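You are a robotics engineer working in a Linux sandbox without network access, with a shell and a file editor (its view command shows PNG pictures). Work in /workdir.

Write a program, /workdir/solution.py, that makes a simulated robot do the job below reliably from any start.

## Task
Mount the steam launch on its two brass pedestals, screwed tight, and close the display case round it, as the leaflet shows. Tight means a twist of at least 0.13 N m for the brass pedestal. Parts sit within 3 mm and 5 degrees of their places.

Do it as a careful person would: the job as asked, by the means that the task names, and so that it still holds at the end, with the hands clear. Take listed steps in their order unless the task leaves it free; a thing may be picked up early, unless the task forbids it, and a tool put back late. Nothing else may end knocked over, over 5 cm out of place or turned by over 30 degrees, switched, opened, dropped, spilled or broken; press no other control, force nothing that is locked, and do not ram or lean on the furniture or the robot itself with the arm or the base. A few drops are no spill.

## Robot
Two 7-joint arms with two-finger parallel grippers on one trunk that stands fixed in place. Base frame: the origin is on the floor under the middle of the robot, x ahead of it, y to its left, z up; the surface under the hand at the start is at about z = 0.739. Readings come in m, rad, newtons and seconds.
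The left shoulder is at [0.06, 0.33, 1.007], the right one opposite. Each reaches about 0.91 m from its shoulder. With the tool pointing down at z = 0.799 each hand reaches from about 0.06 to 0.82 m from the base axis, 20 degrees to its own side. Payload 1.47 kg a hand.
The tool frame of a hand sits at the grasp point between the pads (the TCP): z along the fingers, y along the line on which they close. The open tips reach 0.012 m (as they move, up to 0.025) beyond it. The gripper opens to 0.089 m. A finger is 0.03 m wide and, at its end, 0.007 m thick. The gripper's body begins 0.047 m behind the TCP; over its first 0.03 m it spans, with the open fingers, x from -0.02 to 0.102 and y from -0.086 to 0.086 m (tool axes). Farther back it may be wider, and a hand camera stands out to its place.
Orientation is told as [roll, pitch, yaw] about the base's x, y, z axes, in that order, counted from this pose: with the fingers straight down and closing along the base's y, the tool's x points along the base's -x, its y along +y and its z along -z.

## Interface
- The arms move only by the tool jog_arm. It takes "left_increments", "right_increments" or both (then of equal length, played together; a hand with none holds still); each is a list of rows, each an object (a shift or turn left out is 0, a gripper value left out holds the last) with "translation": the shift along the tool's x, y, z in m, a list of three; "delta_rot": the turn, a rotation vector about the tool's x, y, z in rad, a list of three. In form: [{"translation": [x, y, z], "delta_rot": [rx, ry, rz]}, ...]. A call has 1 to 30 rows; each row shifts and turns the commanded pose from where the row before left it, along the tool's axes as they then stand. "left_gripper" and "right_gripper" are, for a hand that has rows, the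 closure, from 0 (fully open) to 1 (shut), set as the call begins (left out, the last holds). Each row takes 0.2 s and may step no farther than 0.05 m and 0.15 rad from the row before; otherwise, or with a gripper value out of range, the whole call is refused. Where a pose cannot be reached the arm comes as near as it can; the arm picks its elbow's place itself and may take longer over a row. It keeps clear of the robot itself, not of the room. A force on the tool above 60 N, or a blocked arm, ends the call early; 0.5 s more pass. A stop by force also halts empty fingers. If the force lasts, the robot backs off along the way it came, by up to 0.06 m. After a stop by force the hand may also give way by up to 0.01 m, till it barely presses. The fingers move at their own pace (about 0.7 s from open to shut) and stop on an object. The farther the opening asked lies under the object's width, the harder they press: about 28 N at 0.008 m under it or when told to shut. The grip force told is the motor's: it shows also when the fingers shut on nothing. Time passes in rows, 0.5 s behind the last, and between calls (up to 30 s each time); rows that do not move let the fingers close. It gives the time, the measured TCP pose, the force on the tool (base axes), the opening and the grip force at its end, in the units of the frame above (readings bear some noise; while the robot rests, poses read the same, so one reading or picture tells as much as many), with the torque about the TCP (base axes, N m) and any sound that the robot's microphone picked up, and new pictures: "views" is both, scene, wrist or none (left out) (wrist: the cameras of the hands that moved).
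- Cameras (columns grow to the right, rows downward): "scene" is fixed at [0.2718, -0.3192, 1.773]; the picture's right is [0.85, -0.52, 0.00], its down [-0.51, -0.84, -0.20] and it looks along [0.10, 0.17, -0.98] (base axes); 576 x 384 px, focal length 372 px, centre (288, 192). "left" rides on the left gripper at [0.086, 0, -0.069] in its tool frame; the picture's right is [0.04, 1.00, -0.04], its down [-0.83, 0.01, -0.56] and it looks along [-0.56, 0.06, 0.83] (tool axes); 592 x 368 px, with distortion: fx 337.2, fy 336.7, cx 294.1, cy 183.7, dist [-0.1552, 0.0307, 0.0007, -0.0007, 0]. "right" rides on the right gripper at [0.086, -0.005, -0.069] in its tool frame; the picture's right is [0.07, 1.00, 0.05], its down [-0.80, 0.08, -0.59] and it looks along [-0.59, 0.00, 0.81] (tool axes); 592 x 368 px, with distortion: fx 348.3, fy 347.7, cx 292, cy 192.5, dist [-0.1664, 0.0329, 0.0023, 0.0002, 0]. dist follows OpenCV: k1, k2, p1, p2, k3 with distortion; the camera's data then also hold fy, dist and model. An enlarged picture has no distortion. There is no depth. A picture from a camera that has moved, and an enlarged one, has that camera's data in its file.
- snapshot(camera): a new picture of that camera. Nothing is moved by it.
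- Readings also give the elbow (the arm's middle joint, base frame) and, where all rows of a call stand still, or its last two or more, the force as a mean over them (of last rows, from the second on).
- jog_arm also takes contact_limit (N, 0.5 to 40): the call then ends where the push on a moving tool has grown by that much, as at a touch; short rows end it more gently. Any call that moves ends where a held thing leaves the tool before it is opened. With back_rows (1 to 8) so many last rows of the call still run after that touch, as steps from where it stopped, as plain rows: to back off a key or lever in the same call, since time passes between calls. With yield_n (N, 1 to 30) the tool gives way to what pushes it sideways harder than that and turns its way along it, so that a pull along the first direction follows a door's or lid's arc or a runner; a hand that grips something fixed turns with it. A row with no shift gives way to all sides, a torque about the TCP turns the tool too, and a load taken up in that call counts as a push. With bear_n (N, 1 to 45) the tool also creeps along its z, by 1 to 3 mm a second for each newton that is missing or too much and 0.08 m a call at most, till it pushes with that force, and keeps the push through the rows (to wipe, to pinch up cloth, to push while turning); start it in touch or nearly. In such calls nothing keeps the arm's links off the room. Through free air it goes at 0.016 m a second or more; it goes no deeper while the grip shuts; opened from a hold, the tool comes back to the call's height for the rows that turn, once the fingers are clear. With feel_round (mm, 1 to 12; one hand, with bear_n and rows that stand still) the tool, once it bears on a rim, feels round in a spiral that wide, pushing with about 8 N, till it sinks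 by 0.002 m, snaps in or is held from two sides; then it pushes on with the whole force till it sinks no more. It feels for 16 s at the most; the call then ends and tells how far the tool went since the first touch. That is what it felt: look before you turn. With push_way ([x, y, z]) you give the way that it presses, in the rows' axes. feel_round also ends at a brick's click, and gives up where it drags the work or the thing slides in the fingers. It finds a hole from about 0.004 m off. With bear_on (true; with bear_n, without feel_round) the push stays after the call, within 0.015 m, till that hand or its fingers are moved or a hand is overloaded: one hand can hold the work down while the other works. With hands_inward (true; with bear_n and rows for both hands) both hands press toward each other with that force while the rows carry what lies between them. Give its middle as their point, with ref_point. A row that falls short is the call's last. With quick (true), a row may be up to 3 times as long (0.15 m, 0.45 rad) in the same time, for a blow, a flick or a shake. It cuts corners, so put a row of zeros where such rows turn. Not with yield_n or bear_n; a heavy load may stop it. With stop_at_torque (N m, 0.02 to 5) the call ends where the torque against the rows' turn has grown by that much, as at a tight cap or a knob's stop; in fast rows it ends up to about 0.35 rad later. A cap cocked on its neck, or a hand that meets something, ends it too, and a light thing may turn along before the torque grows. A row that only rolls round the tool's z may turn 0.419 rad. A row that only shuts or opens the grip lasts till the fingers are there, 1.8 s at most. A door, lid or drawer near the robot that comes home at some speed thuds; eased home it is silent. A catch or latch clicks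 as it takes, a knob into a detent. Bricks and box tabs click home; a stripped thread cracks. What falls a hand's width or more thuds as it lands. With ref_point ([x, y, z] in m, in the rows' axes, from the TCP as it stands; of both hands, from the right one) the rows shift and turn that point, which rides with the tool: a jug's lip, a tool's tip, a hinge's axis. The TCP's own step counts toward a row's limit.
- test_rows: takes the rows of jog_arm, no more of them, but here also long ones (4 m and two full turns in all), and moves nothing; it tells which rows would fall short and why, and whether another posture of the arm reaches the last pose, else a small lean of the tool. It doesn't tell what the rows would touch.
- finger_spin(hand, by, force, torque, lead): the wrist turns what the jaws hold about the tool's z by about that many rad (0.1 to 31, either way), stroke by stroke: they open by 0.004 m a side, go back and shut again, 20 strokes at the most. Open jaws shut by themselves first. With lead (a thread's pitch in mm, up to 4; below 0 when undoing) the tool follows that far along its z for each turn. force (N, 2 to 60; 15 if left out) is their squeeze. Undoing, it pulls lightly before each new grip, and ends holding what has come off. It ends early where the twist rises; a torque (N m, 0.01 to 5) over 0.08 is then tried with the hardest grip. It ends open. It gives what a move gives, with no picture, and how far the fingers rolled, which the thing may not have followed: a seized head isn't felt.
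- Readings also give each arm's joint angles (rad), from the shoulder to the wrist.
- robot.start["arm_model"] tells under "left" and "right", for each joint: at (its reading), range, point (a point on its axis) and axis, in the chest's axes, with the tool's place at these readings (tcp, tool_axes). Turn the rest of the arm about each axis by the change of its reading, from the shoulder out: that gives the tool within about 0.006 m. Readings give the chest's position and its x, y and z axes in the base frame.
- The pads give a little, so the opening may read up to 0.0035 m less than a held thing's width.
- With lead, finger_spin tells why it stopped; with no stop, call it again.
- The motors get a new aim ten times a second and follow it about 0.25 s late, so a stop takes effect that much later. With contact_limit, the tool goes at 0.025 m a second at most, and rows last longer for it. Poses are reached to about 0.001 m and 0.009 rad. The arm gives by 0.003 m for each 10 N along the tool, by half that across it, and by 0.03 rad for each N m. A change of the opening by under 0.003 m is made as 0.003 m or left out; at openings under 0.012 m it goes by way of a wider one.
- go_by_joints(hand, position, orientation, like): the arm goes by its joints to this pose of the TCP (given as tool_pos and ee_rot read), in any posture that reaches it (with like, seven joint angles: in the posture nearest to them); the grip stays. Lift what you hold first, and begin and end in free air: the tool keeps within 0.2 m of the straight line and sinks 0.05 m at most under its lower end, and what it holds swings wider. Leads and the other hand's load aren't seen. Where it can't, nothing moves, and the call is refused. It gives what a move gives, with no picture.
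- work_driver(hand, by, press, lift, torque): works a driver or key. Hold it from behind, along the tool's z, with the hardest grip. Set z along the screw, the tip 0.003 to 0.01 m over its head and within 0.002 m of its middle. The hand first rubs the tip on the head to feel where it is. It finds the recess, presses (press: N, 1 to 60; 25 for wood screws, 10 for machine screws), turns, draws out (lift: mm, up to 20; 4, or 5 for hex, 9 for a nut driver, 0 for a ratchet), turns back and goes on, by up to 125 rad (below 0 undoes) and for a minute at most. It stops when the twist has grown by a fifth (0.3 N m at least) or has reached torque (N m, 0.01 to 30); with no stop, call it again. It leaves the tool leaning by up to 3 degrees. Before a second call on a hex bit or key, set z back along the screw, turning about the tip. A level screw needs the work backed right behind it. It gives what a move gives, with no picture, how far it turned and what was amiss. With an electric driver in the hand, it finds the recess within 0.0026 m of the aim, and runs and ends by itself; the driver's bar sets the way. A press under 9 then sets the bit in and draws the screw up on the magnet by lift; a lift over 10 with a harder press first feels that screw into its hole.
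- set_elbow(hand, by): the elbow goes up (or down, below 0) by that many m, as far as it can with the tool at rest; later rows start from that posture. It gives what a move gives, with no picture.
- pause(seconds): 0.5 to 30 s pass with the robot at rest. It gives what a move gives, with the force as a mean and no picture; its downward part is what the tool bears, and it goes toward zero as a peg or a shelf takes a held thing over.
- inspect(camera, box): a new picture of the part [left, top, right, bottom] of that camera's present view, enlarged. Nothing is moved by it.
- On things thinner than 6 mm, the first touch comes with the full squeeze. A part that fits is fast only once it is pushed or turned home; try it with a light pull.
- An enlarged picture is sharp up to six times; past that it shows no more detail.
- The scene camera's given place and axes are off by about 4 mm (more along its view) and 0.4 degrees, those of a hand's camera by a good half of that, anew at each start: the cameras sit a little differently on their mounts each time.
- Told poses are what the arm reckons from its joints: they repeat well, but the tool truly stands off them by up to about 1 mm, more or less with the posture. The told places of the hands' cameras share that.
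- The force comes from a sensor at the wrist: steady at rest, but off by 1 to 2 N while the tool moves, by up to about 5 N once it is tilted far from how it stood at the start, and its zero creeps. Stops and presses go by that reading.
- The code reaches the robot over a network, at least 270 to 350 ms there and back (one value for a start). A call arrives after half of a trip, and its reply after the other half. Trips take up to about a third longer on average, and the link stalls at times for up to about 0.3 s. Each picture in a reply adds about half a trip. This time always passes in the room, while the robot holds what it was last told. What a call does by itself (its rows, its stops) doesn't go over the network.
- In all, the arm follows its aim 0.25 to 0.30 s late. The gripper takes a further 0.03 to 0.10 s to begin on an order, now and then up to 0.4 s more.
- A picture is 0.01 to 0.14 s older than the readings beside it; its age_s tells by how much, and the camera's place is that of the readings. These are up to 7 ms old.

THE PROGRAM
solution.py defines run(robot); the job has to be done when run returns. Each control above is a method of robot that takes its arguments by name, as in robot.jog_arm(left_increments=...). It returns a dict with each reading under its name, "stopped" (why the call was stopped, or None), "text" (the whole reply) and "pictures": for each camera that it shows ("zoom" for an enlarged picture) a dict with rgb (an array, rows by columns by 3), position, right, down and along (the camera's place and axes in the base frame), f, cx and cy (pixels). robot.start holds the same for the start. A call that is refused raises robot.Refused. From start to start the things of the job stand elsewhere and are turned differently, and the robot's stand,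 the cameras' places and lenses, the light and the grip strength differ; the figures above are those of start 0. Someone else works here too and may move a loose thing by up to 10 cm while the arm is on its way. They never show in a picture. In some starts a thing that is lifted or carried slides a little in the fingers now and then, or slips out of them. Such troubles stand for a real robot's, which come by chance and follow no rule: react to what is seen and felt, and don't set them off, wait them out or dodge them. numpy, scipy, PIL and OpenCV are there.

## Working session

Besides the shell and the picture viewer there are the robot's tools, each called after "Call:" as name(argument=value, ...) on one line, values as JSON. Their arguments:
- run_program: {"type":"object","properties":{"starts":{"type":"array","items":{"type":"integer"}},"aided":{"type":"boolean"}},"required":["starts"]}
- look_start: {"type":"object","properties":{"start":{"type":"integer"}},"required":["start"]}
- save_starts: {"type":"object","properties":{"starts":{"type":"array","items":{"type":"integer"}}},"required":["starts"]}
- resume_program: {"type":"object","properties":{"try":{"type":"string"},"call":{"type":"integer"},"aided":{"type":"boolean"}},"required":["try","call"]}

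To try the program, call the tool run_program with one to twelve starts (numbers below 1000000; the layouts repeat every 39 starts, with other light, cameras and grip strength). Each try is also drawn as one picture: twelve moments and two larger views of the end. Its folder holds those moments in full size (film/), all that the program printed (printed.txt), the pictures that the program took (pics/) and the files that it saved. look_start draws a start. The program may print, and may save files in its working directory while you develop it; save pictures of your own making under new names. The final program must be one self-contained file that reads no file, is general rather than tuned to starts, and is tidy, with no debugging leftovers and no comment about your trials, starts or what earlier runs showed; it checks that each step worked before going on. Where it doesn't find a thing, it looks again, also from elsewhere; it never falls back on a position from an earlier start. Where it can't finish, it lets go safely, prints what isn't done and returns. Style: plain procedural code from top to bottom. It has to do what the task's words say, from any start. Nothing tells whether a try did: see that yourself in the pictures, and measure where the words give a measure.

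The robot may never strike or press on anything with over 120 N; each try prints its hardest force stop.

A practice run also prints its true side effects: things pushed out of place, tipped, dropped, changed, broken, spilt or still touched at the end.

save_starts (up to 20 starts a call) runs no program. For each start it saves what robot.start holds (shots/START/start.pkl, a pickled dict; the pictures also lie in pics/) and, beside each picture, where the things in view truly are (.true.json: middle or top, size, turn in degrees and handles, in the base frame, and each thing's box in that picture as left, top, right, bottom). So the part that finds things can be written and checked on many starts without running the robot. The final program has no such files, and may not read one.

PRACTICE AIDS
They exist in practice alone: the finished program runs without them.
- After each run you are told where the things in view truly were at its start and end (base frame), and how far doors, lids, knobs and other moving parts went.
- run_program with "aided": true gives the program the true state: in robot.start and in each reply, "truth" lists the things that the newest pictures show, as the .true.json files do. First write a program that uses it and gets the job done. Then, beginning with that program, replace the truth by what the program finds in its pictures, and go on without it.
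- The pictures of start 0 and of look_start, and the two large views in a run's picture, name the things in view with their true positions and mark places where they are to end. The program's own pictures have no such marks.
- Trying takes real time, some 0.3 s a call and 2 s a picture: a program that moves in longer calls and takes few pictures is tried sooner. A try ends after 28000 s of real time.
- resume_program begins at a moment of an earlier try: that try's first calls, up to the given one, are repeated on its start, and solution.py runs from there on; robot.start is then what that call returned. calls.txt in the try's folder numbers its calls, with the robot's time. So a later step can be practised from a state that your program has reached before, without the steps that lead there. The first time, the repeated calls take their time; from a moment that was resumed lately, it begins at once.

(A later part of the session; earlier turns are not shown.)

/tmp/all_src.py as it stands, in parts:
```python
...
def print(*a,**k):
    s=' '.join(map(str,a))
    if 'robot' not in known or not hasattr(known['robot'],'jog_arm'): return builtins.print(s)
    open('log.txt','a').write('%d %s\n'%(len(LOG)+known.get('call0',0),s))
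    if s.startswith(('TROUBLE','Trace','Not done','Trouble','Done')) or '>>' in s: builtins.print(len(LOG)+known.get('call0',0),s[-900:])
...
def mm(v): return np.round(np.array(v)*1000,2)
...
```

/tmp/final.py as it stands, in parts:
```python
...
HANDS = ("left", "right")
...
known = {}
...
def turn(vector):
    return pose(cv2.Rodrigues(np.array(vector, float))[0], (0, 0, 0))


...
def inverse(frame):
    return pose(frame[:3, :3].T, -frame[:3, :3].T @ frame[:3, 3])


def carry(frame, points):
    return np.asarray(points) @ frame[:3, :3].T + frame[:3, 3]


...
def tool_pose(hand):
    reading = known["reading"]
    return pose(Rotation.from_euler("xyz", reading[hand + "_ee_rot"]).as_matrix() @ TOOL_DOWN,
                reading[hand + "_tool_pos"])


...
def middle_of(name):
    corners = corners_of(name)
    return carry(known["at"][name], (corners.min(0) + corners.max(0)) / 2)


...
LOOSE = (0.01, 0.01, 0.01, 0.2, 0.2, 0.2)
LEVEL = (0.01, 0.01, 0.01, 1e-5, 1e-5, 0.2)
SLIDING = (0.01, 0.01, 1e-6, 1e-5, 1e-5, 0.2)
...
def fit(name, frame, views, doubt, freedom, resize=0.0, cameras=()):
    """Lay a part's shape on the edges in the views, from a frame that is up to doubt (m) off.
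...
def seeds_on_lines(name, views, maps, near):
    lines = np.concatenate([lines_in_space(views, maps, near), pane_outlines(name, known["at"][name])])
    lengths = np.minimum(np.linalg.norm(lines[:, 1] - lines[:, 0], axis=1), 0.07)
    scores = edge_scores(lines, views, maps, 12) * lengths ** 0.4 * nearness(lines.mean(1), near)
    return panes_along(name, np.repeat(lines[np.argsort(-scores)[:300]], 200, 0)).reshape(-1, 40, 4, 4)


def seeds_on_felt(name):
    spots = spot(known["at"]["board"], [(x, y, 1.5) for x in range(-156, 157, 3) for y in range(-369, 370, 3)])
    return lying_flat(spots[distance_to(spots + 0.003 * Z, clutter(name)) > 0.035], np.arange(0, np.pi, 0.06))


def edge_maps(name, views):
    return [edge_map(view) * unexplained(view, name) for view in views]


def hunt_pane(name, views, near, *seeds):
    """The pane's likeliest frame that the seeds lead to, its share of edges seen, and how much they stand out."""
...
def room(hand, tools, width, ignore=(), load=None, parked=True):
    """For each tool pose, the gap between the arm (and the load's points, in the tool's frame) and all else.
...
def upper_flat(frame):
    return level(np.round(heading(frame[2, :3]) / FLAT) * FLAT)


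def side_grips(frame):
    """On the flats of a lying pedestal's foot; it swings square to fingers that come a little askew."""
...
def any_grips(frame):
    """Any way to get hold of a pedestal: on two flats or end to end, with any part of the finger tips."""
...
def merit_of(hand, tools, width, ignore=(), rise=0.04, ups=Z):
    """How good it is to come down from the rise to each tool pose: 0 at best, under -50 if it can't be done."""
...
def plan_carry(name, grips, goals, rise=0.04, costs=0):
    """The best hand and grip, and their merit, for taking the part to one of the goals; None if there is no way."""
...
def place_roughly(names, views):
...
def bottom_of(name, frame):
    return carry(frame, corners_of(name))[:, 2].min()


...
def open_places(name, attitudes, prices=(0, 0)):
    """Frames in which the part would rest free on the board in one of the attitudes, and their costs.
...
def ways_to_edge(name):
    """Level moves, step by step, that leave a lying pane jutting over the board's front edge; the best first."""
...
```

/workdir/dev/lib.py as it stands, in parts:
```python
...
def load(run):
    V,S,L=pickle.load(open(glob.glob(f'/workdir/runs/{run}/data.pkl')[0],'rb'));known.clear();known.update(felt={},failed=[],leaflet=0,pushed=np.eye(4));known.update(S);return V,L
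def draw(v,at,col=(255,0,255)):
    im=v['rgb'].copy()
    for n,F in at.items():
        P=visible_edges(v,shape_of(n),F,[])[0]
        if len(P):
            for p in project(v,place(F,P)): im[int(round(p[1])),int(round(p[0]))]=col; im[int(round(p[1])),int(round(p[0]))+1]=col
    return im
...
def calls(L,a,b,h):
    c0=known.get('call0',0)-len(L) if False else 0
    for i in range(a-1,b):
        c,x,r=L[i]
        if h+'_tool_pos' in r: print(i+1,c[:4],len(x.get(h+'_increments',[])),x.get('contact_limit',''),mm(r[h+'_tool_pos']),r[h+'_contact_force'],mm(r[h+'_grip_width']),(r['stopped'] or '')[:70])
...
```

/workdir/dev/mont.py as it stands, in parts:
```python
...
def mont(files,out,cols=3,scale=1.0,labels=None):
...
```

```bash
cd /workdir/dev; sed -n 44,76p ../runs/048_start117/log.txt | cut -c1-190 | grep -v "plan \|glance"; ./r <<'E'
V,L=load('048_start117')
calls(L,134,142,'left')
for i in (134,138,139,140,141,151,157,158): print(i,np.round(L[i-1][2]['left_ee_rot'],2))
vs=[v for v in V if 100<v['call']<166]
print([v['call'] for v in vs])
mont([v['rgb'] for v in vs],'/tmp/a.png',4,0.6)
E
```

```text
104 measure pedestal 2 left 0.93 err [-1.  -0.4 -1.1] -0.001
106    elbow right [-0.25 -0.61 -0.33  2.26 -0.19  1.47  0.25] [-0.71 -0.57  0.01  2.27  0.    1.45  0.04] 4.17 [-0.14 -0.15 -0.3 ] mm [ 0. -4. -0.] mrad
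108    elbow right [-0.45 -0.86  0.74  2.62  0.12  1.16  0.67] [ 0.42 -0.61  0.01  2.6  -0.44  1.26  1.2 ] 23.29 [0.26 0.2  0.04] mm [ 3.6  3.4 -1. ] mrad
113    grip pedestal 2 right 24.0 23.89 0 [0.78 0.27 0.32] mm [-5.7 -2.8 -3.2] mrad [ 0.4 -0.1  0.8]
118    down -0.0 [-0.72 -0.83 -0.46] mm [ 1.6 -1.4 -0.8] mrad [-0.5  0.7  2.4]
122    elbow right [-1.26 -0.7   0.47  2.32  0.28  1.47 -0.28] [-0.58 -0.61 -0.01  2.33 -0.03  1.42  0.05] 10.18 [-0.2   0.4   0.11] mm [0. 0. 0.] mrad
128 measure pedestal 2 left 0.96 err [-0.5  0.1 -1.2] 0.003
134    grip pedestal 2 left 23.7 23.89 0 [ 0.18 -0.28 -0.21] mm [2.5 4.9 2.4] mrad [ 0.  -0.2  0.2]
138    down 0.0 [-0.34 -2.86 -0.27] mm [-0.  -2.3 -2.5] mrad [-1.   0.2  2.7]
146 measure pedestal 2 left 0.95 err [-0.7 -0.4 -1.2] 0.003
151    grip pedestal 2 left 23.7 23.89 0 [-0.19  0.45  0.14] mm [-1.  -2.   0.9] mrad [-0.6  0.   0.1]
155    down 0.0 [ 0.36 -2.65 -0.5 ] mm [-0.  -0.9  1. ] mrad [-1.   0.7  2.3]
163 measure pedestal 2 left 0.93 err [-0.3 -0.1 -1. ] -0.002
168    grip pedestal 2 left 24.0 23.89 0 [ 0.42 -0.39 -0.15] mm [ 0.8 -5.   1. ] mrad [-0.3 -0.7  0.4]
172    down -0.0 [-1.84 -2.38  0.02] mm [-0.5 -0.9 -0.8] mrad [-1.   0.6  2.5]
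175 Trouble: there is no way to carry the pedestal 2
175 == checkpoint t175 call 175 t 482.8 cpu 103
182    elbow right [-0.25 -0.84  0.5   2.35  0.24  1.41  0.31] [ 0.54 -0.7  -0.01  2.36 -0.18  1.4   0.76] 15.46 [ 0.33 -0.1   0.36] mm [ 3.1 -0.3  4.9] mrad
184    board 0.87 0.88 [-0.13  0.66 -0.  ] mm [-0.   0.  -0.9] mrad
188 measure pedestal 1 right 0.94 err [ 1.6  1.6 -1.1] 0.004
134 jog_ 2  [540.4  48.2 778. ] [0.0, -0.2, 0.2] 23.7 
135 jog_ 3  [539.7  48.6 808. ] [-0.5, 0.1, -0.9] 23.7 
136 jog_ 2  [541.8  48.9 800.7] [0.0, -0.1, -0.5] 23.7 
137 jog_ 8 2.5 [541.9  48.6 777.9] [-0.3, -0.2, 0.6] 23.7 stopped in row 8 (left hand): the force on the tool changed by as much
138 jog_ 1  [541.9  48.5 777.8] [-1.0, 0.2, 2.7] 23.7 
139 jog_ 1  [541.9  48.6 777.9] [0.1, -0.6, 0.6] 23.7 
140 jog_ 2  [541.9  48.6 777.8] [-0.3, -0.4, 0.0] 35.8 
141 jog_ 3  [541.9  48.5 828. ] [-0.3, -0.2, -0.4] 35.8 
142 jog_ 4  [542.2  48.7 868.1] [0.0, -0.2, -0.2] 35.8 
134 [0.02 0.   1.71]
138 [0.02 0.   1.71]
139 [0.02 0.   1.71]
140 [0.02 0.   1.71]
141 [0.02 0.   1.71]
151 [ 0.   -0.    1.71]
157 [ 0.   -0.    1.71]
158 [ 0.   -0.    1.71]
[102, 104, 110, 125, 128, 131, 144, 146, 148, 161, 163, 165]
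```

View /tmp/a.png

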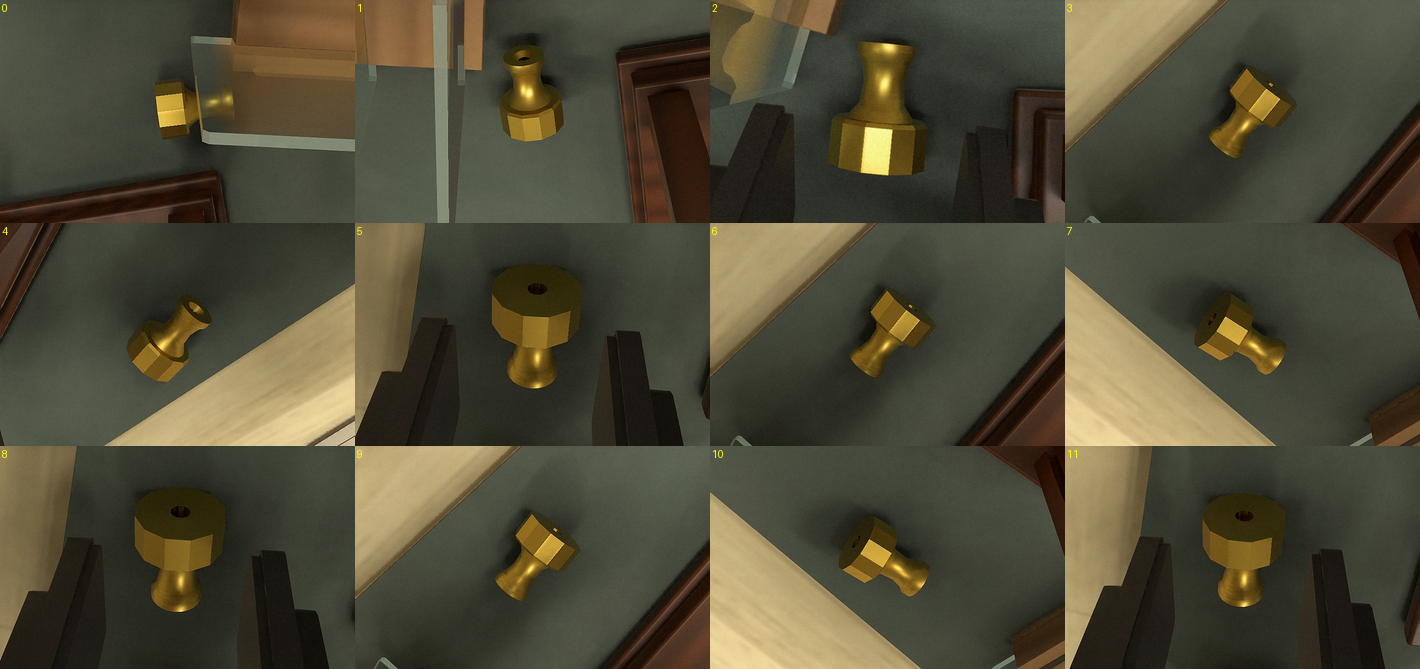

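```bash
cd /workdir/dev; ./r <<'E'
V,L=load('048_start117');ck('048_start117','t175')
name='pedestal 2';frame=known['at'][name]
print(frame, mm(carry(inverse(known['at']['board']),middle_of(name))))
grips=side_grips(frame)
leaning = [turn(tilt * np.cross(upper_flat(frame), Z)) for tilt in (0.25, 0.4, 0.55)]
goals,costs=open_places(name, leaning, (0.5, 0.8, 1.1))
print(len(goals),np.unique(mm(carry(inverse(known['at']['board']),[mid(name,g) for g in goals]))[:,:2].round(),axis=0))
tools=frame@np.array([g['tool'] for g in grips])
for h in HANDS:
    print(h,mm(room(h,tools,grips[0]['open'])).round(1))
    print(merit_of(h,tools,grips[0]['open'],[name]).round(1))
    pl=merit_of(h,goals[:,None]@np.array([g['shut'] for g in grips]),grips[0]['open'],[name]).reshape(len(goals),-1)
    print(pl.max(0).round(1))
why('left',tools[0],grips[0]['open'],[])
print(mm(bottom_of(name,frame)-known['at']['board'][2,3]))
E
grep -n "touch\|^.. board\|calib" ../runs/048_start117/log.txt | cut -c1-170
```

```text
[[-0.8836  0.4503 -0.1285  0.5424]
 [-0.1136  0.0601  0.9917  0.0437]
 [ 0.4543  0.8908 -0.0019  0.7614]
 [ 0.      0.      0.      1.    ]] [120.73 120.29  10.12]
300 [[ -80. -160.]
 [ -40. -220.]
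 [ -40.  200.]
 [  -0.  240.]
 [  40. -200.]
 [  80.  160.]
 [ 120.   -0.]
 [ 120.   60.]
 [ 120.  120.]]
left [-19.4 -20.9 -17.5 -19.4 -21.9 -27.2  -3.5 -21.6  -3.7 -22.9  -1.3 -15.6   0.4 -14.5   0.5 -13.5   0.3 -19.7   1.  -16.4   1.  -15.9   1.1 -14.6]
[-100.  -100.  -100.  -100.  -100.  -100.  -100.  -100.  -100.  -100.  -100.  -100.  -100.  -100.  -100.  -100.  -100.  -100.    -0.1 -100.    -0.2 -100.
   -0.1 -100. ]
[  -0.   -0.   -0.   -0.   -0.   -0. -100.   -0. -100.   -0. -100.   -0. -100. -100. -100. -100. -100. -100. -100. -100. -100. -100. -100. -100.]
right [-19.4 -16.3 -17.5 -15.  -21.9 -23.1  -3.5 -26.1  -3.7 -27.2  -1.3 -20.    0.4 -10.4   0.5 -11.2   0.3 -15.5   1.  -14.7   1.  -13.8   1.1 -14.6]
[-100.  -100.  -100.  -100.  -100.  -100.  -100.  -100.  -100.  -100.  -100.  -100.  -100.  -100.  -100.  -100.  -100.  -100.    -0.1 -100.    -0.2 -100.
   -0.1 -100. ]
[  -0.   -0.   -0.   -0.   -0.   -0. -100.   -0. -100.   -0. -100.   -0. -100.   -0. -100.   -0. -100.   -0. -100. -100. -100. -100. -100. -100.]
   board 1.39 [-11.5   20.95  21.15]
   base 1.94 [  0.    41.72 -60.35]
   short pane 1 -19.39 [ -46.    0. -108.]
-1.96
11:29 calib left 0.93 0.9989 [-1.05 -1.78  0.06 -4.69  0.84  1.31 -0.39] [ 0.13  1.22 -1.1 ] mm [ 0. -0.  5.] mrad
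13:47 calib right 0.95 1.0015 [-1.28  0.45  4.08  0.96  1.27 -0.07 -1.87] [ 0.6  -1.38 -0.04] mm [-0.  -0.   1.6] mrad
15:54 touch 0.7497637916761969 0.999 [-1.07 -1.98  0.31 -4.62  0.96  1.18  0.1 ] err [-0.9 -0.2 -0.7]
16:54 touch 0.7512102764966934 1.0014 [-1.07  1.09  3.33  1.25  1.12 -0.72 -2.61] err [0.4 0.4 0.7]
17:54 board 0.89 err [ 1.4 -0.6  0.5]
```

```bash
cd /workdir/dev; cat searchtest.py | head -30; ./r <<'E'
import tracemalloc,time
V,L=load('048_start117');ck('048_start117','survey')
def peak(n,f):
    tracemalloc.start();t=time.time();f();print(n,tracemalloc.get_traced_memory()[1]>>20,'MB',round(time.time()-t,1));tracemalloc.stop()
views=[v for v in V if v['dist'] is not None][:4]
name='short pane 1';near=middle_of(name)
maps=edge_maps(name,views)
peak('felt',lambda:hunt_pane(name,views,near,seeds_on_felt(name)))
peak('lines',lambda:hunt_pane(name,views,near,seeds_on_lines(name,views,maps,near)))
peak('launch',lambda:place_roughly(['launch'],views))
peak('ped',lambda:place_roughly(['pedestal 1'],views))
name='pedestal 2';frame=known['at'][name]
peak('any',lambda:plan_carry(name,any_grips(frame),open_places(name,[frame])[0]))
peak('edge',lambda:ways_to_edge('short pane 1'))
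E
```

```text
import time
for run,c,n,vs,S,T in pickle.load(open('/tmp/searchset.pkl','rb')):
    known.clear();known.update(S,at=vs[-1]['at'],reading={'truth':T});B=known['at']['board']
    T=[t for t in T if np.linalg.norm(t['centre']-middle_of(twin_of(n)))>.006]
    e=eye_of(vs[0])@turn(.1*X);near=e[:3,3]+e[:3,2]*(B[2,3]+.03-e[2,3])/e[2,2]
    look_round=lambda *a:vs
    known['taken']={};t=time.time();print(run,c,end=' ');search_pane(n,near);print(round(time.time()-t))
felt 1069 MB 6.1
lines 258 MB 3.2
   hunt launch 0.4 [-160.  172.   -3.] 0.99
   rough launch 0.91 err [-0.3  0.2  0.6]
launch 95 MB 3.0
   hunt pedestal 1 0.73 [ -94. -160.    7.] 0.5
ped 195 MB 2.6
   plan pedestal 2 []
any 37 MB 1.4
edge 10 MB 1.8
```

```bash
cd /workdir/dev; for s in 114 115 120; do echo == $s; grep -A200 "checkpoint longs" ../runs/048_start$s/log.txt | grep -v "plan \|elbow\|checkpoint\|hunt" | cut -c1-150 | head -36; done
```

```text
== 114
418 measure lid left 0.97 err [-0.2 -0.8  0.7] 1.0
420    glance lid [0.97] [ 0.02  0.09 -0.04] mm [-0.  0.  0.] mrad err [-0.2 -0.7  0.6]
423    grip lid left 20.3 20.67 0 [ 0.05  0.49 -0.79] mm [ 1.2 -0.7  0.9] mrad [ 0.3 -0.2  0.2]
425    in hand lid 0.97 [ -1.14   0.39 -41.25] mm [3.  2.8 1.8] mrad err [ 0.2 -0.9  0.6]
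426 Trouble: the lid slipped out of the fingers
450    rough lid 0.98 err [-0.1 -0.6  1.3]
456 measure lid right 0.94 err [ 0.1 -0.6 -0.2] 1.0
461 measure lid left 0.97 err [ 0.2 -1.   0.4] 1.0
463    glance lid [0.91] [-0.24  0.1   0.31] mm [-0. -0. -0.] mrad err [ 0.5 -1.   0.7]
466    grip lid left 20.3 20.67 0 [-0.43 -0.74 -0.18] mm [-1.7  6.5  2. ] mrad [ 0.1 -0.4  0.1]
468    in hand lid 0.98 [ 0.4   0.37 -0.18] mm [-5.4  0.1  2.3] mrad err [ 0.4 -0.8  0.5]
470    glance base [0.41, 0.44] [ 0.44 -0.26 -0.  ] mm [-0.  -0.  -1.1] mrad err [ 0.  -1.4  0.7]
471 Trouble: there is no view of the base
472 Trouble: there is no view of the board
475    down 1.0 [-0.51  0.72  0.74] mm [-0.4  3.7 -3.8] mrad [-0.4  0.4  1.8]
496    rough base 0.85 err [ 0.1 -1.   0.7]
502 measure base left 0.8 err [ 0.  -1.1  0.7] 1.0
506 measure lid left 0.98 err [-0.4 -1.2  0.5] 1.0
508    glance lid [0.91] [-0.2   0.45  0.09] mm [-0.  0.  0.] mrad err [-0.  -1.5  0.6]
511    grip lid left 20.3 20.67 0 [ 0.27 -0.12 -0.36] mm [-2.1  2.2 -2.2] mrad [0.2 0.  0.6]
513    in hand lid 0.98 [ 0.22 -0.41 -0.09] mm [-4.   2.  -2.6] mrad err [ 0.5 -0.4  1.5]
514 Trouble: the lid slipped out of the fingers
535    rough lid 0.98 err [-0.7 -0.3  1.2]
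541 measure lid right 0.94 err [-0.2 -0.4  0.4] 1.0
546 measure lid left 0.96 err [-0.  -0.5  0.5] 1.0
548    glance lid [0.94] [0.05 0.24 0.21] mm [-0. -0. -0.] mrad err [ 0.1 -0.8  0.7]
551    grip lid left 20.3 20.67 0 [-0.56 -0.6  -0.4 ] mm [-3.6  1.8 -5.4] mrad [-0.1  0.1  0.4]
553    in hand lid 0.98 [ 0.47 -0.3  -0.48] mm [-6.9  2.1 -5.4] mrad err [ 0.  -1.3  0.8]
555    glance base [0.45, 0.46] [0.07 0.24 0.  ] mm [-0.  -0.  -1.1] mrad err [ 0.3 -1.1  0.7]
556 Trouble: the lid slipped out of the fingers
564    board 0.92 0.92 [ 0.36 -0.84  0.  ] mm [-0.  0.  0.] mrad
586    rough base 0.86 err [ 0.1 -1.2  0.7]
595 measure base left 0.83 err [-0.1 -1.1  0.7] 1.0
613    rough lid 0.97 err [-0.8 -0.1  1.5]
619 measure lid right 0.96 err [-0.7 -0.4 -0. ] 1.0
624 measure lid left 0.95 err [-0.4 -0.4  1. ] 1.0
== 115
430 measure lid right 0.95 err [0.3 0.  0.4] 1.0
433    glance lid [0.92] [ 0.06  0.39 -0.12] mm [-0. -0. -0.] mrad err [ 0.3 -0.4  0.3]
436    grip lid right 21.2 21.28 0 [-0.16  0.46 -0.12] mm [0.1 3.  0.3] mrad [-1.1 -0.2  3.1]
438    in hand lid 0.68 [ -1.83   1.01 -35.67] mm [237.8 -15.5   5.8] mrad err [ 2.4 -5.3  4.4]
439 Trouble: the lid slipped out of the fingers
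457    rough lid 0.97 err [0.1 1.  0.9]
461 measure lid right 0.95 err [0.1 0.4 0.5] 1.0
465 measure lid right 0.94 err [0.1 0.4 0.2] 1.0
467    glance lid [0.94] [ 0.17  0.34 -0.08] mm [ 0. -0. -0.] mrad err [0.  0.  0.1]
470    grip lid right 21.2 21.28 0 [-0.28 -0.52 -0.15] mm [3.3 0.4 4.8] mrad [-0.4 -0.1  0.3]
472    in hand lid 0.96 [-0.57 -0.04 -0.22] mm [ 6.  -2.9  4. ] mrad err [ 0.3  0.4 -0.1]
473 Trouble: the lid slipped out of the fingers
484    board 0.93 0.93 [0.41 0.08 0.  ] mm [ 0.   0.  -0.6] mrad
500    rough lid 0.97 err [-0.2  0.4  0.2]
505 measure lid right 0.91 err [0.3 0.1 0.8] 1.0
509 measure lid right 0.93 err [ 0.3 -0.   0.8] 1.0
512    glance lid [0.96] [-0.21  0.9  -0.57] mm [-0. -0. -0.] mrad err [-0.2  0.8  0.2]
515    grip lid right 21.2 21.28 0 [ 0.38 -0.19 -0.34] mm [6.2 5.5 1.8] mrad [-0.1  0.  -0.2]
517    in hand lid 0.97 [ 0.09 -0.69 -0.4 ] mm [-8.4 -6.   0.4] mrad err [-0.3  0.1 -0. ]
519    glance base [0.75, 0.76] [-0.58 -0.46 -0.  ] mm [-0.   0.   0.3] mrad err [-0.2 -0.4  0.3]
520    in hand lid 0.95 [-0.36  0.02 -0.02] mm [-3.3 -1.1  0.1] mrad err [ 0.  -0.   0.2]
521    over [-0.17 -0.52  4.85] mm [-1.2 -0.1  0.3] mrad
523    in hand lid 0.94 [ 0.34 -0.57 -0.08] mm [-2.1  2.3 -0.3] mrad err [ 0.4 -0.  -0.3]
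523    feel (0, 0, 0) [ 0.42 -0.66 -7.33] mm [-5.3  0.2 -0.1] mrad [0.  0.  2.3] [0.01, -0.02, -0.02]
526    push [ 0.64 -0.98 -0.78] mm [-8.3  0.2 -1.1] mrad [-1.7 -1.5  8. ]
533 confirm lid 0.71 0.91 [-0.08  1.13 -0.3 ] mm [-0.6 -2.4  3.1] mrad
535 Done
== 120
522 measure lid right 0.97 err [-0.   1.  -0.3] 1.0
524    glance lid [0.96] [ 0.07 -0.24 -0.27] mm [ 0. -0.  0.] mrad err [-0.2  1.2 -0.5]
527    grip lid right 21.6 21.67 0 [ 0.08  0.55 -0.41] mm [-1.4 -0.2 -0.2] mrad [-2.5 -0.3  3.2]
529    in hand lid 0.96 [-0.46  0.51 -0.03] mm [5.7 0.8 1.7] mrad err [ 0.1  1.2 -0.6]
530 Trouble: the lid slipped out of the fingers
548    rough lid 0.97 err [0.3 2.  0.5]
553 measure lid right 0.94 err [-0.2  1.8 -0.1] 1.0
557 measure lid right 0.96 err [-0.1  1.6  0.1] 1.0
559    glance lid [0.95] [ 0.2  -0.44 -0.51] mm [ 0. -0.  0.] mrad err [-0.4  2.  -0.4]
562    grip lid right 21.6 21.67 0 [-0.1  -0.42 -0.52] mm [ 0.6 -0.   0.3] mrad [-1.4  0.3  1.3]
564    in hand lid 0.96 [-0.39 -0.27 -0.02] mm [-0.2 -2.7  1. ] mrad err [ 0.5  1.7 -0.4]
565 Trouble: the lid slipped out of the fingers
572    board 0.93 0.93 [0.32 0.34 0.  ] mm [-0.   0.   0.1] mrad
588    rough lid 0.97 err [0.4 1.3 0.1]
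592 measure lid right 0.96 err [ 0.4  1.5 -0.5] 1.0
596 measure lid right 0.97 err [ 0.1  1.2 -0. ] 1.0
598    glance lid [0.97] [ 0.31  0.31 -0.49] mm [-0. -0.  0.] mrad err [ 0.   1.7 -0.5]
601    grip lid right 21.6 21.67 0 [ 0.48  0.25 -0.29] mm [-0.7  0.5  7.4] mrad [-1.7  0.   1.1]
603    in hand lid 0.96 [ 0.23 -0.3   0.02] mm [-1.7 -2.2  7.8] mrad err [-0.7  1.2 -0.2]
606    glance base [0.87, 0.88] [-2.08 -0.32 -0.  ] mm [-0.  0.  1.] mrad err [-0.7  1.8  0.4]
607    in hand lid 0.85 [ 0.44  1.97 -1.41] mm [ 41.2 -13.5  12.5] mrad err [-0.7  1.1 -2.2]
608    over [0.72 0.45 5.81] mm [-3.  -3.4  3.3] mrad
612    in hand lid 0.96 [-0.24 -0.69  1.05] mm [2.7 4.9 9.6] mrad err [-1.   1.  -0.1]
612    feel (0, 0, 0) [-0.34 -0.17 -0.24] mm [ 1.7  0.5 13.7] mrad [-1.8  0.   4.9] [-0.12, -0.27, -0.05]
614    over [0.02 0.16 4.86] mm [ 0.8  1.5 -4.1] mrad
618    in hand lid 0.98 [-0.19 -0.94  0.24] mm [-49.6   2.6   0.6] mrad err [-0.4  1.2  0.4]
618    feel (0, 1.2, 0) [-0.13  0.61 -3.7 ] mm [-46.8   4.1  -3.5] mrad [-0.5 -0.6  5.1] [-0.06, -0.21, -0.04]
620    over [0.48 0.5  5.57] mm [-5.9  1.7 -2.7] mrad
624    in hand lid 0.97 [ 0.2   0.16 -0.16] mm [ 8.8 -0.5  2.7] mrad err [-0.9  1.4 -0.2]
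624    feel (0, -1.2, 0) [ 0.2  -0.26 -7.3 ] mm [ 2.9  0.3 -2.2] mrad [-2.1  0.4  4.8] [-0.28, -0.31, 0.0]
627    push [ 0.29 -0.29 -0.59] mm [9.9 0.1 0.8] mrad [-2.3 -2.3  9.1]
635 confirm lid 0.77 0.94 [-0.41 -0.71 -0.4 ] mm [6.  1.3 2.3] mrad
636 Done
```

```bash
cd /workdir/runs; echo slips; grep -h "slipped" 03[3-6]_*/log.txt 045_*/log.txt 047_*/log.txt 048_*/log.txt | awk '{print $4,$5}' | sort | uniq -c; echo lid glances; for f in 03[3-6]_*/log.txt 04[578]_*/log.txt; do grep -A300 "checkpoint longs" $f | grep "glance base" | sed 's/.*base \[\([0-9.]*\),.*/\1/' ; done | sort | tr '\n' ' '; echo; echo other glances; for f in 03[3-6]_*/log.txt 04[578]_*/log.txt; do sed '/checkpoint longs/q' $f | grep "glance base" | sed 's/.*base \[\([0-9.]*\).*/\1/' ; done | sort | head -20 | tr '\n' ' '; echo; grep -h "confirm lid" 03[3-6]_*/log.txt 04[578]_*/log.txt | awk '{print $4"/"$5}' | sort | tr '\n' ' '; echo; grep -A300 "checkpoint longs" 048_start105/log.txt | grep -v "plan \|elbow\|checkpoint\|hunt" | cut -c1-150; grep -B22 "does not go on" 048_start120/log.txt | grep -v "plan \|elbow\|checkpoint\|hunt" | cut -c1-150
```

```text
slips
      2 launch slipped
      9 lid slipped
      8 pedestal 1
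      8 pedestal 2
      2 short pane
lid glances
0.41 0.45 0.68 0.69 0.69 0.7 0.7 0.72 0.73 0.75 0.75 0.76 0.76 0.76 0.77 0.77 0.77 0.77 0.78 0.79 0.79 0.8 0.81 0.81 0.81 0.82 0.82 0.85 0.85 0.87 0.87 
other glances
0.58 0.68 0.7 0.73 0.73 0.74 0.75 0.75 0.77 0.77 0.77 0.78 0.78 0.78 0.79 0.8 0.8 0.8 0.8 0.8 
0.54/0.9 0.59/0.94 0.6/0.88 0.65/0.97 0.66/0.88 0.67/0.9 0.68/0.96 0.68/0.96 0.68/0.97 0.69/0.95 0.71/0.88 0.71/0.89 0.71/0.91 0.71/0.93 0.71/0.97 0.72/0.88 0.72/0.91 0.73/0.89 0.73/0.9 0.73/0.9 0.74/0.91 0.75/0.87 0.76/0.86 0.76/0.92 0.77/0.91 0.77/0.92 0.77/0.94 0.78/0.9 0.79/0.92 0.8/0.93 0.8/0.93 0.8/0.94 0.81/0.92 0.81/0.93 0.81/0.93 
411 measure lid right 0.96 err [-0.1  0.  -0.4] 1.0
413    glance lid [0.98] [0.43 0.36 0.02] mm [-0.  0.  0.] mrad err [ 0.4  0.2 -0.4]
416    grip lid right 21.6 21.72 0 [-0.2   0.19  0.33] mm [-3.5 -5.6 -4.7] mrad [ 0.4 -0.5  0.6]
418    in hand lid 0.96 [ 0.26 -0.4  -0.53] mm [-5.6  2.9 -4.1] mrad err [-0.2  0.1 -0.4]
420    glance base [0.85, 0.85] [-0.04 -0.06 -0.  ] mm [-0.  -0.  -1.3] mrad err [-0.2  0.2 -0.5]
421    in hand lid 0.96 [-0.17  0.52  0.37] mm [-1.3 -0.3 -0.9] mrad err [-0.5  0.7 -0.5]
422    over [0.35 0.19 4.82] mm [-3.3 -1.3 -1.4] mrad
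426    in hand lid 0.94 [-0.02 -0.22 -0.43] mm [3.  1.3 1.9] mrad err [-0.2  0.5  0.1]
426    feel (0, 0, 0) [ 0.26  0.06 -7.  ] mm [-0.4 -1.1  0.5] mrad [-1.4 -1.2  4. ] [0.09, 0.0, -0.04]
429    push [ 0.27  0.05 -1.81] mm [5.6 3.9 0.5] mrad [-2.6 -1.8  7.1]
438 confirm lid 0.68 0.96 [ 1.   -1.15 -9.29] mm [ 3.2 -1.7  4.9] mrad
438 Trouble: the lid does not sit in its place
443 measure lid right 0.92 err [-0.2  0.7  0.7] 1.0
446    glance lid [0.96] [ 0.32  0.31 -0.24] mm [-0.  0.  0.] mrad err [-0.4  1.   0.5]
449    grip lid right 21.6 21.72 0 [-0.14 -0.41  0.51] mm [ 3.4 -2.2 -1. ] mrad [-0.3 -0.2  0.4]
451    in hand lid 0.96 [ 0.1   0.11 -0.57] mm [ 1.9 -4.6  0.1] mrad err [-0.7  0.7 -0.5]
454    glance base [0.87, 0.88] [-0.26 -0.06 -0.  ] mm [-0.  -0.   0.1] mrad err [-0.2  0.5 -0.5]
455    in hand lid 0.96 [ 0.44 -0.23  0.51] mm [-0.4 -0.7 -0.4] mrad err [0.1 1.2 0.3]
456    over [-0.25  0.34  5.  ] mm [-1.3  4.7  1.2] mrad
460    in hand lid 0.93 [-0.23  0.13 -0.12] mm [ 4.9 -2.8  0.1] mrad err [-0.1  0.3  0.2]
460    feel (0, 0, 0) [-0.14 -0.19 -6.92] mm [-0.4 -0.1  1.3] mrad [ 1.  -0.3  3.4] [0.17, -0.08, -0.02]
463    push [-0.34 -0.71 -0.93] mm [-0.4  0.9  1.3] mrad [-3.6 -0.8  7.1]
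471 confirm lid 0.8 0.94 [-0.19  0.34 -0.99] mm [ 7.2 -2.1 -1.3] mrad
473 Done
237 measure pedestal 2 left 0.96 err [ 0.2  0.4 -0.3] -0.234
240    glance pedestal 2 [0.98] [-0.13  0.08 -0.2 ] mm [0. 0. 0.] mrad err [ 0.1  0.1 -0.1]
243    grip pedestal 2 left 24.7 24.86 0 [ 0.13 -0.03  0.8 ] mm [ 3.7  1.5 -0.2] mrad [-0.4 -0.4  0.7]
247    down 0.85 [-0.79 -0.08 -1.18] mm [0.3 0.7 3.9] mrad [0.1 4.  5.1]
254 measure pedestal 2 left 0.92 err [0.8 0.  0.1] 1.0
256    glance pedestal 2 [0.93] [-0.26  0.43 -0.04] mm [-0. -0. -0.] mrad err [ 0.4 -0.2  0. ]
259    grip pedestal 2 left 24.7 24.86 0 [0.41 0.01 0.15] mm [5.1 3.  2. ] mrad [-0.5 -0.3  0.3]
259    sector left 0.5372534262576149 3.141592653589793
259    inward pedestal 2 30.41 30.41 0 0.25
262    glance base [0.94, 0.93] [ 1.55  0.78 -0.  ] mm [-0.  -0.  -0.4] mrad err [ 0.2 -0.5  0.4]
264    glance base [0.93, 0.93] [ 0.25 -0.04 -0.  ] mm [-0.   0.  -0.7] mrad err [ 0.2 -0.8  0.4]
265    in hand pedestal 2 0.97 [0.11 0.31 0.49] mm [3.8 2.3 2.1] mrad err [ 0.8 -0.8 -0.1]
270    on stud [ 0.    0.24 15.4 ] mm [ 0.1  4.8 -2. ] mrad [-4.9  1.5  8.6]
274    on stud [-1.01  0.32 15.3 ] mm [-1.7 -2.  -3. ] mrad [-5.5  0.3  8.6]
278    on stud [-1.04  0.27 15.3 ] mm [ 0. -1. -3.] mrad [-3.5 -2.   8. ]
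282    on stud [-0.83 -0.51 15.2 ] mm [0.7 1.7 5. ] mrad [-3.4 -1.8  8.1]
287    on stud [ 0.34 -1.18 15.1 ] mm [-0.6  2.1 -2. ] mrad [-1.7  0.7  7.6]
292    on stud [ 0.38 -1.03 15.1 ] mm [-2.4  1.1  0. ] mrad [-2.8  4.5  8.3]
297    on stud [ 0.37 -0.46 15.11] mm [ 0.  -9.1  0. ] mrad [-4.8  4.7  9.4]
297 Trouble: the pedestal 2 does not go on its stud
```

```bash
cd /workdir/dev; grep -A14 "does not go on" ../runs/048_start120/log.txt | grep -v "plan \|checkpoint\|hunt" | cut -c1-150;  ./r <<'E'
V,L=load('048_start120');ck('048_start120','t297')
calls(L,263,271,'left')
for i in (263,270,300,303,305): print(i,L[i-1][2]['left_joint angles'],L[i-1][2]['left_wrist_torque'],L[i-1][2]['left_elbow'],L[i-1][2]['right_tool_pos'])
t=tool_pose('left');why('left',t,.025,['pedestal 2'],.03)
vs=[v for v in V if 260<v['call']<306]
print([v['call'] for v in vs])
mont([v['rgb'] for v in vs],'/tmp/a.png',3,0.7)
E
```

```text
297 Trouble: the pedestal 2 does not go on its stud
298    sector left 0.5358471319871151 3.141592653589793
301    glance base [0.94, 0.94] [-0.8  -1.25 -0.  ] mm [-0.   0.  14.4] mrad err [ 0.8 -0.4  0.4]
303    glance base [0.94, 0.94] [-0.07  0.05 -0.  ] mm [-0.   0.   0.2] mrad err [ 0.8 -0.3  0.4]
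304    in hand pedestal 2 0.97 [ -0.36  -0.91 -14.09] mm [-34.9   3.2  38.6] mrad err [ 0.2 -0.6 -0.8]
306    on stud [ 0.64 -0.01  1.12] mm [-5.3 -2.  -1.9] mrad [-1.8  0.4  2.4]
309    stroke True [-0.36 -0.26  2.15] mm [  -0.    -3.1 3141.2] mrad [-2.4  0.5  4.3] 0.03 0.0252
312    stroke True [0.31 0.37 0.75] mm [   -4.7     3.1 -3138. ] mrad [-0.9  3.3  4. ] 0.03 0.0252
315    stroke True [-0.04 -0.42  0.65] mm [    3.1     3.1 -3131. ] mrad [-2.   0.6  4.3] 0.04 0.0247
318    stroke True [ 0.21  1.12 -0.05] mm [   -6.3     3.1 -3125. ] mrad [1.  2.4 2.6] 0.02 0.0247
321    stroke True [-1.2   0.17  0.55] mm [    1.5     4.7 -3125. ] mrad [-4.9  0.9  5.8] 0.03 0.0247
324    stroke True [-0.92  0.1  -0.45] mm [   -0.      3.1 -3116. ] mrad [-4.6  0.9  5.4] 0.03 0.0247
327    stroke False [-0.78  0.65 -0.15] mm [   0.     0.  1921.2] mrad [ 0.8 -0.5  0.3] -0.09 0.0247
333    tight 0.13 [-2.  -0.6  4.2] 0.0247
263 jog_ 2  [607.3  94.6 836.5] [0.4, -0.4, -0.3] 24.7 
266 jog_ 3  [607.9  94.5 811.1] [-0.7, -0.4, 0.0] 19.7 
267 jog_ 6 8 [607.7  94.6 811. ] [-0.5, -0.5, 0.7] 14.9 stopped in row 3 (left hand): the force on the tool changed by as much
268 jog_ 2  [607.8  94.6 811. ] [-2.9, 0.8, 5.3] 14.9 
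269 jog_ 1  [607.8  94.6 811. ] [-3.9, 1.0, 7.2] 14.9 
270 jog_ 1  [607.9  94.6 811. ] [-4.9, 1.5, 8.6] 14.9 
271 jog_ 1  [608.1  94.5 811. ] [-4.5, 0.4, 3.2] 14.9 
263 [0.564, 0.565, -0.188, 1.66, 0.119, 0.927, 0.878] [0.07, 0.06, 0.0] [0.2348, 0.231, 1.227] [0.295, -0.529, 1.0657]
270 [0.559, 0.607, -0.18, 1.672, 0.126, 0.871, 0.873] [0.12, 0.08, -0.03] [0.2431, 0.2269, 1.218] [0.2947, -0.529, 1.0658]
300 [0.553, 0.508, -0.178, 1.627, 0.105, 1.011, 0.876] [0.05, -0.03, 0.01] [0.2241, 0.239, 1.238] [0.295, -0.5291, 1.0657]Traceback (most recent call last):
  File "/workdir/dev/_snip13048.py", line 4, in <module>
    for i in (263,270,300,303,305): print(i,L[i-1][2]['left_joint angles'],L[i-1][2]['left_wrist_torque'],L[i-1][2]['left_elbow'],L[i-1][2]['right_tool_pos'])
                                            ~~~~~~~~~^^^^^^^^^^^^^^^^^^^^^
KeyError: 'left_joint angles'
```

View /tmp/a.png

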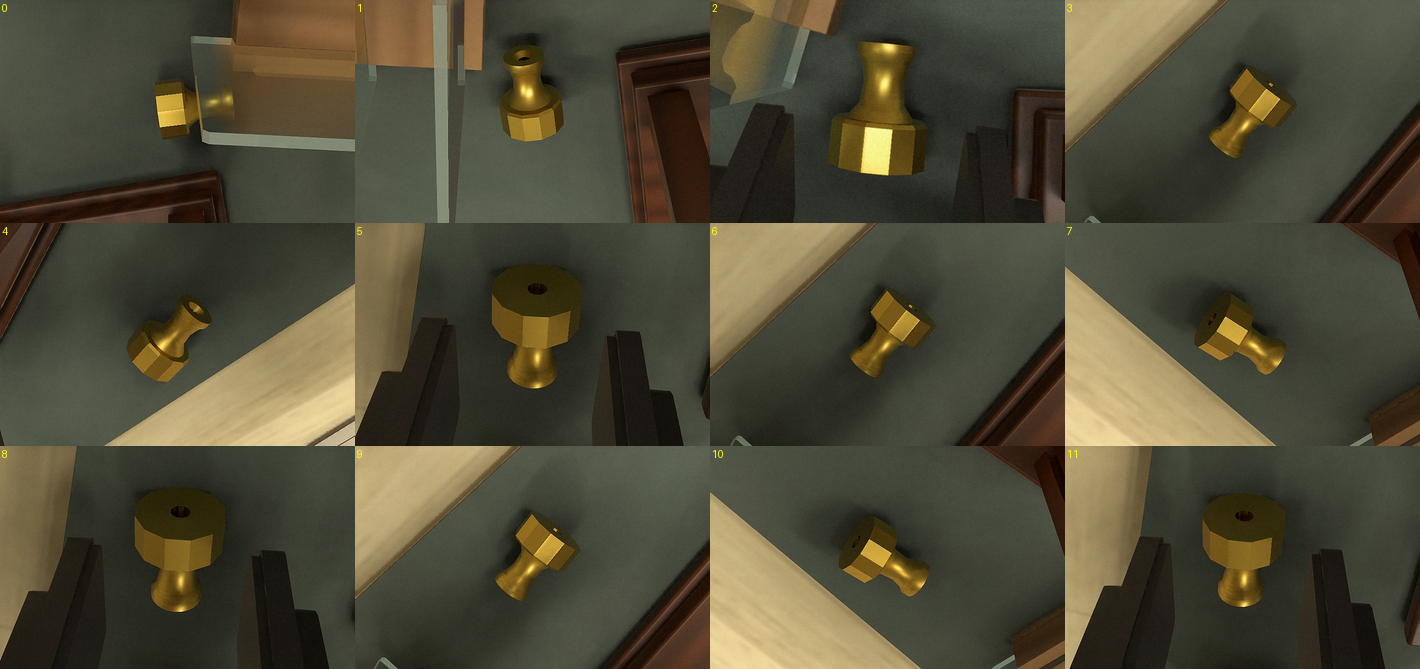

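```bash
cd /workdir/dev; tail -22 ../runs/048_start114/log.txt | grep "glance base\|measure base" | cut -c1-150;  ./r <<'E'
V,L=load('048_start114')
ims=[draw(v,{'base':v['at']['base']}) for v in V if v['call'] in (470,555)]
V,L=load('048_start105')
ims+=[draw(v,{'base':v['at']['base']}) for v in V if 430<v['call']<=438]
mont(ims,'/tmp/a.png',2,1.1)
E
```

```text
634    glance base [0.72, 0.72] [-0.24  0.32  0.  ] mm [ 0.  -0.   1.4] mrad err [ 0.2 -0.8  0.7]
```

View /tmp/a.png

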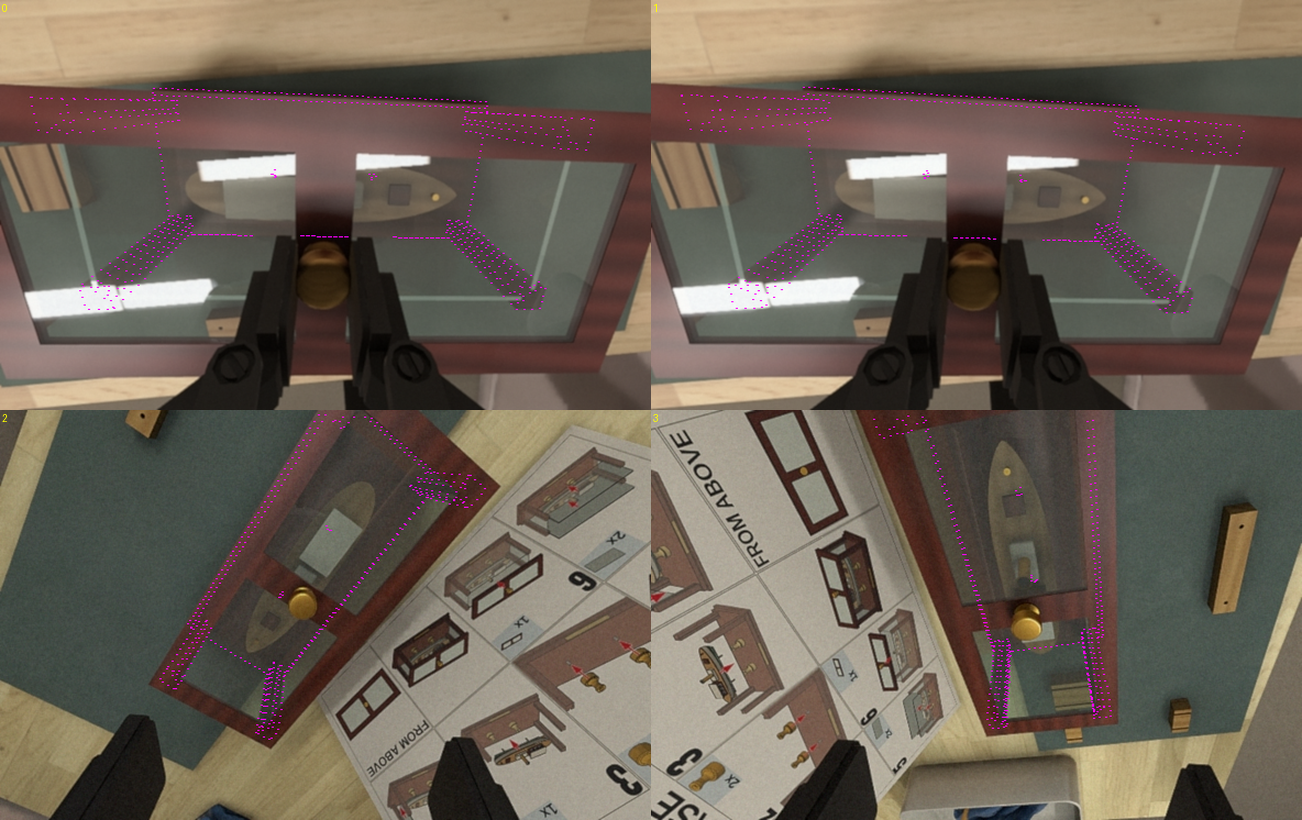

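```bash
cd /workdir/dev; ./r <<'E'
import os,re
for lg in sorted(glob.glob('/workdir/runs/04[578]_*/log.txt')):
    run=lg.split('/')[-2]
    cs=[int(l.split()[0]) for l in open(lg) if 'confirm lid' in l]
    if not cs: continue
    V,L=load(run)
    for c in cs:
        vs=[v for v in V if v['call']<=c][-2:]
        known['at']=dict(vs[-1]['at']);seat=inverse(known['at']['base'])@known['at']['lid']
        out=[]
        for fr,d in ((LEVEL,.003),(SLIDING,.003),(LEVEL,.0015)):
            b,s=fit('base',known['at']['base'],vs,d,fr)
            l,s2=fit('lid',b@seat,vs,.0015,LOOSE)
            out.append('%.2f %.2f %s'%(s,s2,mm((inverse(b@seat)@l)[:3,3]).round(1)))
        print(run,' | '.join(out))
E
```

```text
045_start32 0.71 0.88 [-0.4 -0.2  0.4] | 0.72 0.88 [-0.4 -0.2 -0. ] | 0.73 0.88 [-0.5 -0.2  0.5]
045_start34 0.77 0.91 [-0.2 -0.1  1.3] | 0.74 0.91 [-0.1 -0.3  0.3] | 0.76 0.91 [-0.2 -0.2  1.3]
045_start35 0.71 0.97 [-0.4  0.7  0. ] | 0.71 0.97 [-0.4  0.7 -0. ] | 0.71 0.97 [-0.4  0.7  0. ]
045_start36 0.76 0.92 [ 0.6 -0.1 -0. ] | 0.76 0.92 [ 0.6 -0.   0. ] | 0.77 0.92 [ 0.6 -0.1  0.2]
045_start37 0.80 0.93 [0.2 0.2 1. ] | 0.80 0.93 [0.2 0.1 0.3] | 0.80 0.93 [0.3 0.  0.9]
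045_start38 0.68 0.97 [ 0.2 -0.   1.2] | 0.67 0.97 [ 0.2 -0.1  0.8] | 0.68 0.97 [0.2 0.  1.3]
045_start53 0.72 0.88 [-0.4 -0.  -0.6] | 0.71 0.88 [-0.4  0.1  0.4] | 0.72 0.88 [-0.4 -0.  -0.7]
045_start58 0.80 0.93 [-0.   0.6  1.1] | 0.78 0.93 [0.  0.5 0.8] | 0.78 0.93 [0.  0.6 1.2]
047_start108 0.54 0.90 [-0.3 -0.8  1.9] | 0.52 0.90 [-0.4 -0.8 -0.1] | 0.62 0.90 [-0.1 -0.1  1.6]
047_start110 0.76 0.86 [ 0.2  0.4 -0.2] | 0.75 0.86 [0.1 0.4 0.4] | 0.76 0.86 [ 0.2  0.4 -0.2]
048_start105 0.68 0.96 [ 1.  -1.2 -9.3] | 0.65 0.96 [ 0.7  0.3 -0.2] | 0.69 0.96 [-1.8 -0.9 -7.2]
048_start105 0.80 0.94 [-0.2  0.3 -1. ] | 0.80 0.94 [-0.5  0.4 -0. ] | 0.81 0.94 [-0.3  0.3 -1. ]
048_start112 0.74 0.91 [ 0.4  0.3 -0. ] | 0.75 0.91 [ 0.4  0.3 -0. ] | 0.74 0.92 [ 0.4  0.4 -0. ]
048_start113 0.73 0.89 [ 0.4 -0.2  0.5] | 0.72 0.89 [ 0.5 -0.3  0.2] | 0.72 0.89 [ 0.4 -0.3  0.4]
048_start114 0.67 0.90 [-0.9 -0.1  0.5] | 0.66 0.90 [-0.9 -0.2  0.5] | 0.67 0.90 [-0.9 -0.1  0.4]
048_start115 0.71 0.91 [-0.1  1.1 -0.3] | 0.70 0.91 [-0.1  1.1 -0.2] | 0.72 0.91 [-0.   1.1 -0.4]
048_start116 0.81 0.93 [-0.  -0.2  0.3] | 0.81 0.93 [-0.  -0.1  0.1] | 0.81 0.93 [-0.  -0.2  0.4]
048_start118 0.81 0.92 [-0.4  0.2  0. ] | 0.81 0.92 [-0.4  0.3  0.4] | 0.81 0.92 [-0.4  0.3  0. ]
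048_start119 0.72 0.91 [-0.4  0.3  1.3] | 0.72 0.91 [-0.2  0.3  0.2] | 0.72 0.91 [-0.3  0.3  1.4]
048_start120 0.77 0.94 [-0.4 -0.7 -0.4] | 0.77 0.94 [-0.4 -0.7 -0.5] | 0.77 0.94 [-0.4 -0.7 -0.5]
048_start121 0.71 0.93 [0.2 0.2 0.1] | 0.70 0.93 [0.2 0.2 0.4] | 0.71 0.93 [ 0.2  0.2 -0. ]
```

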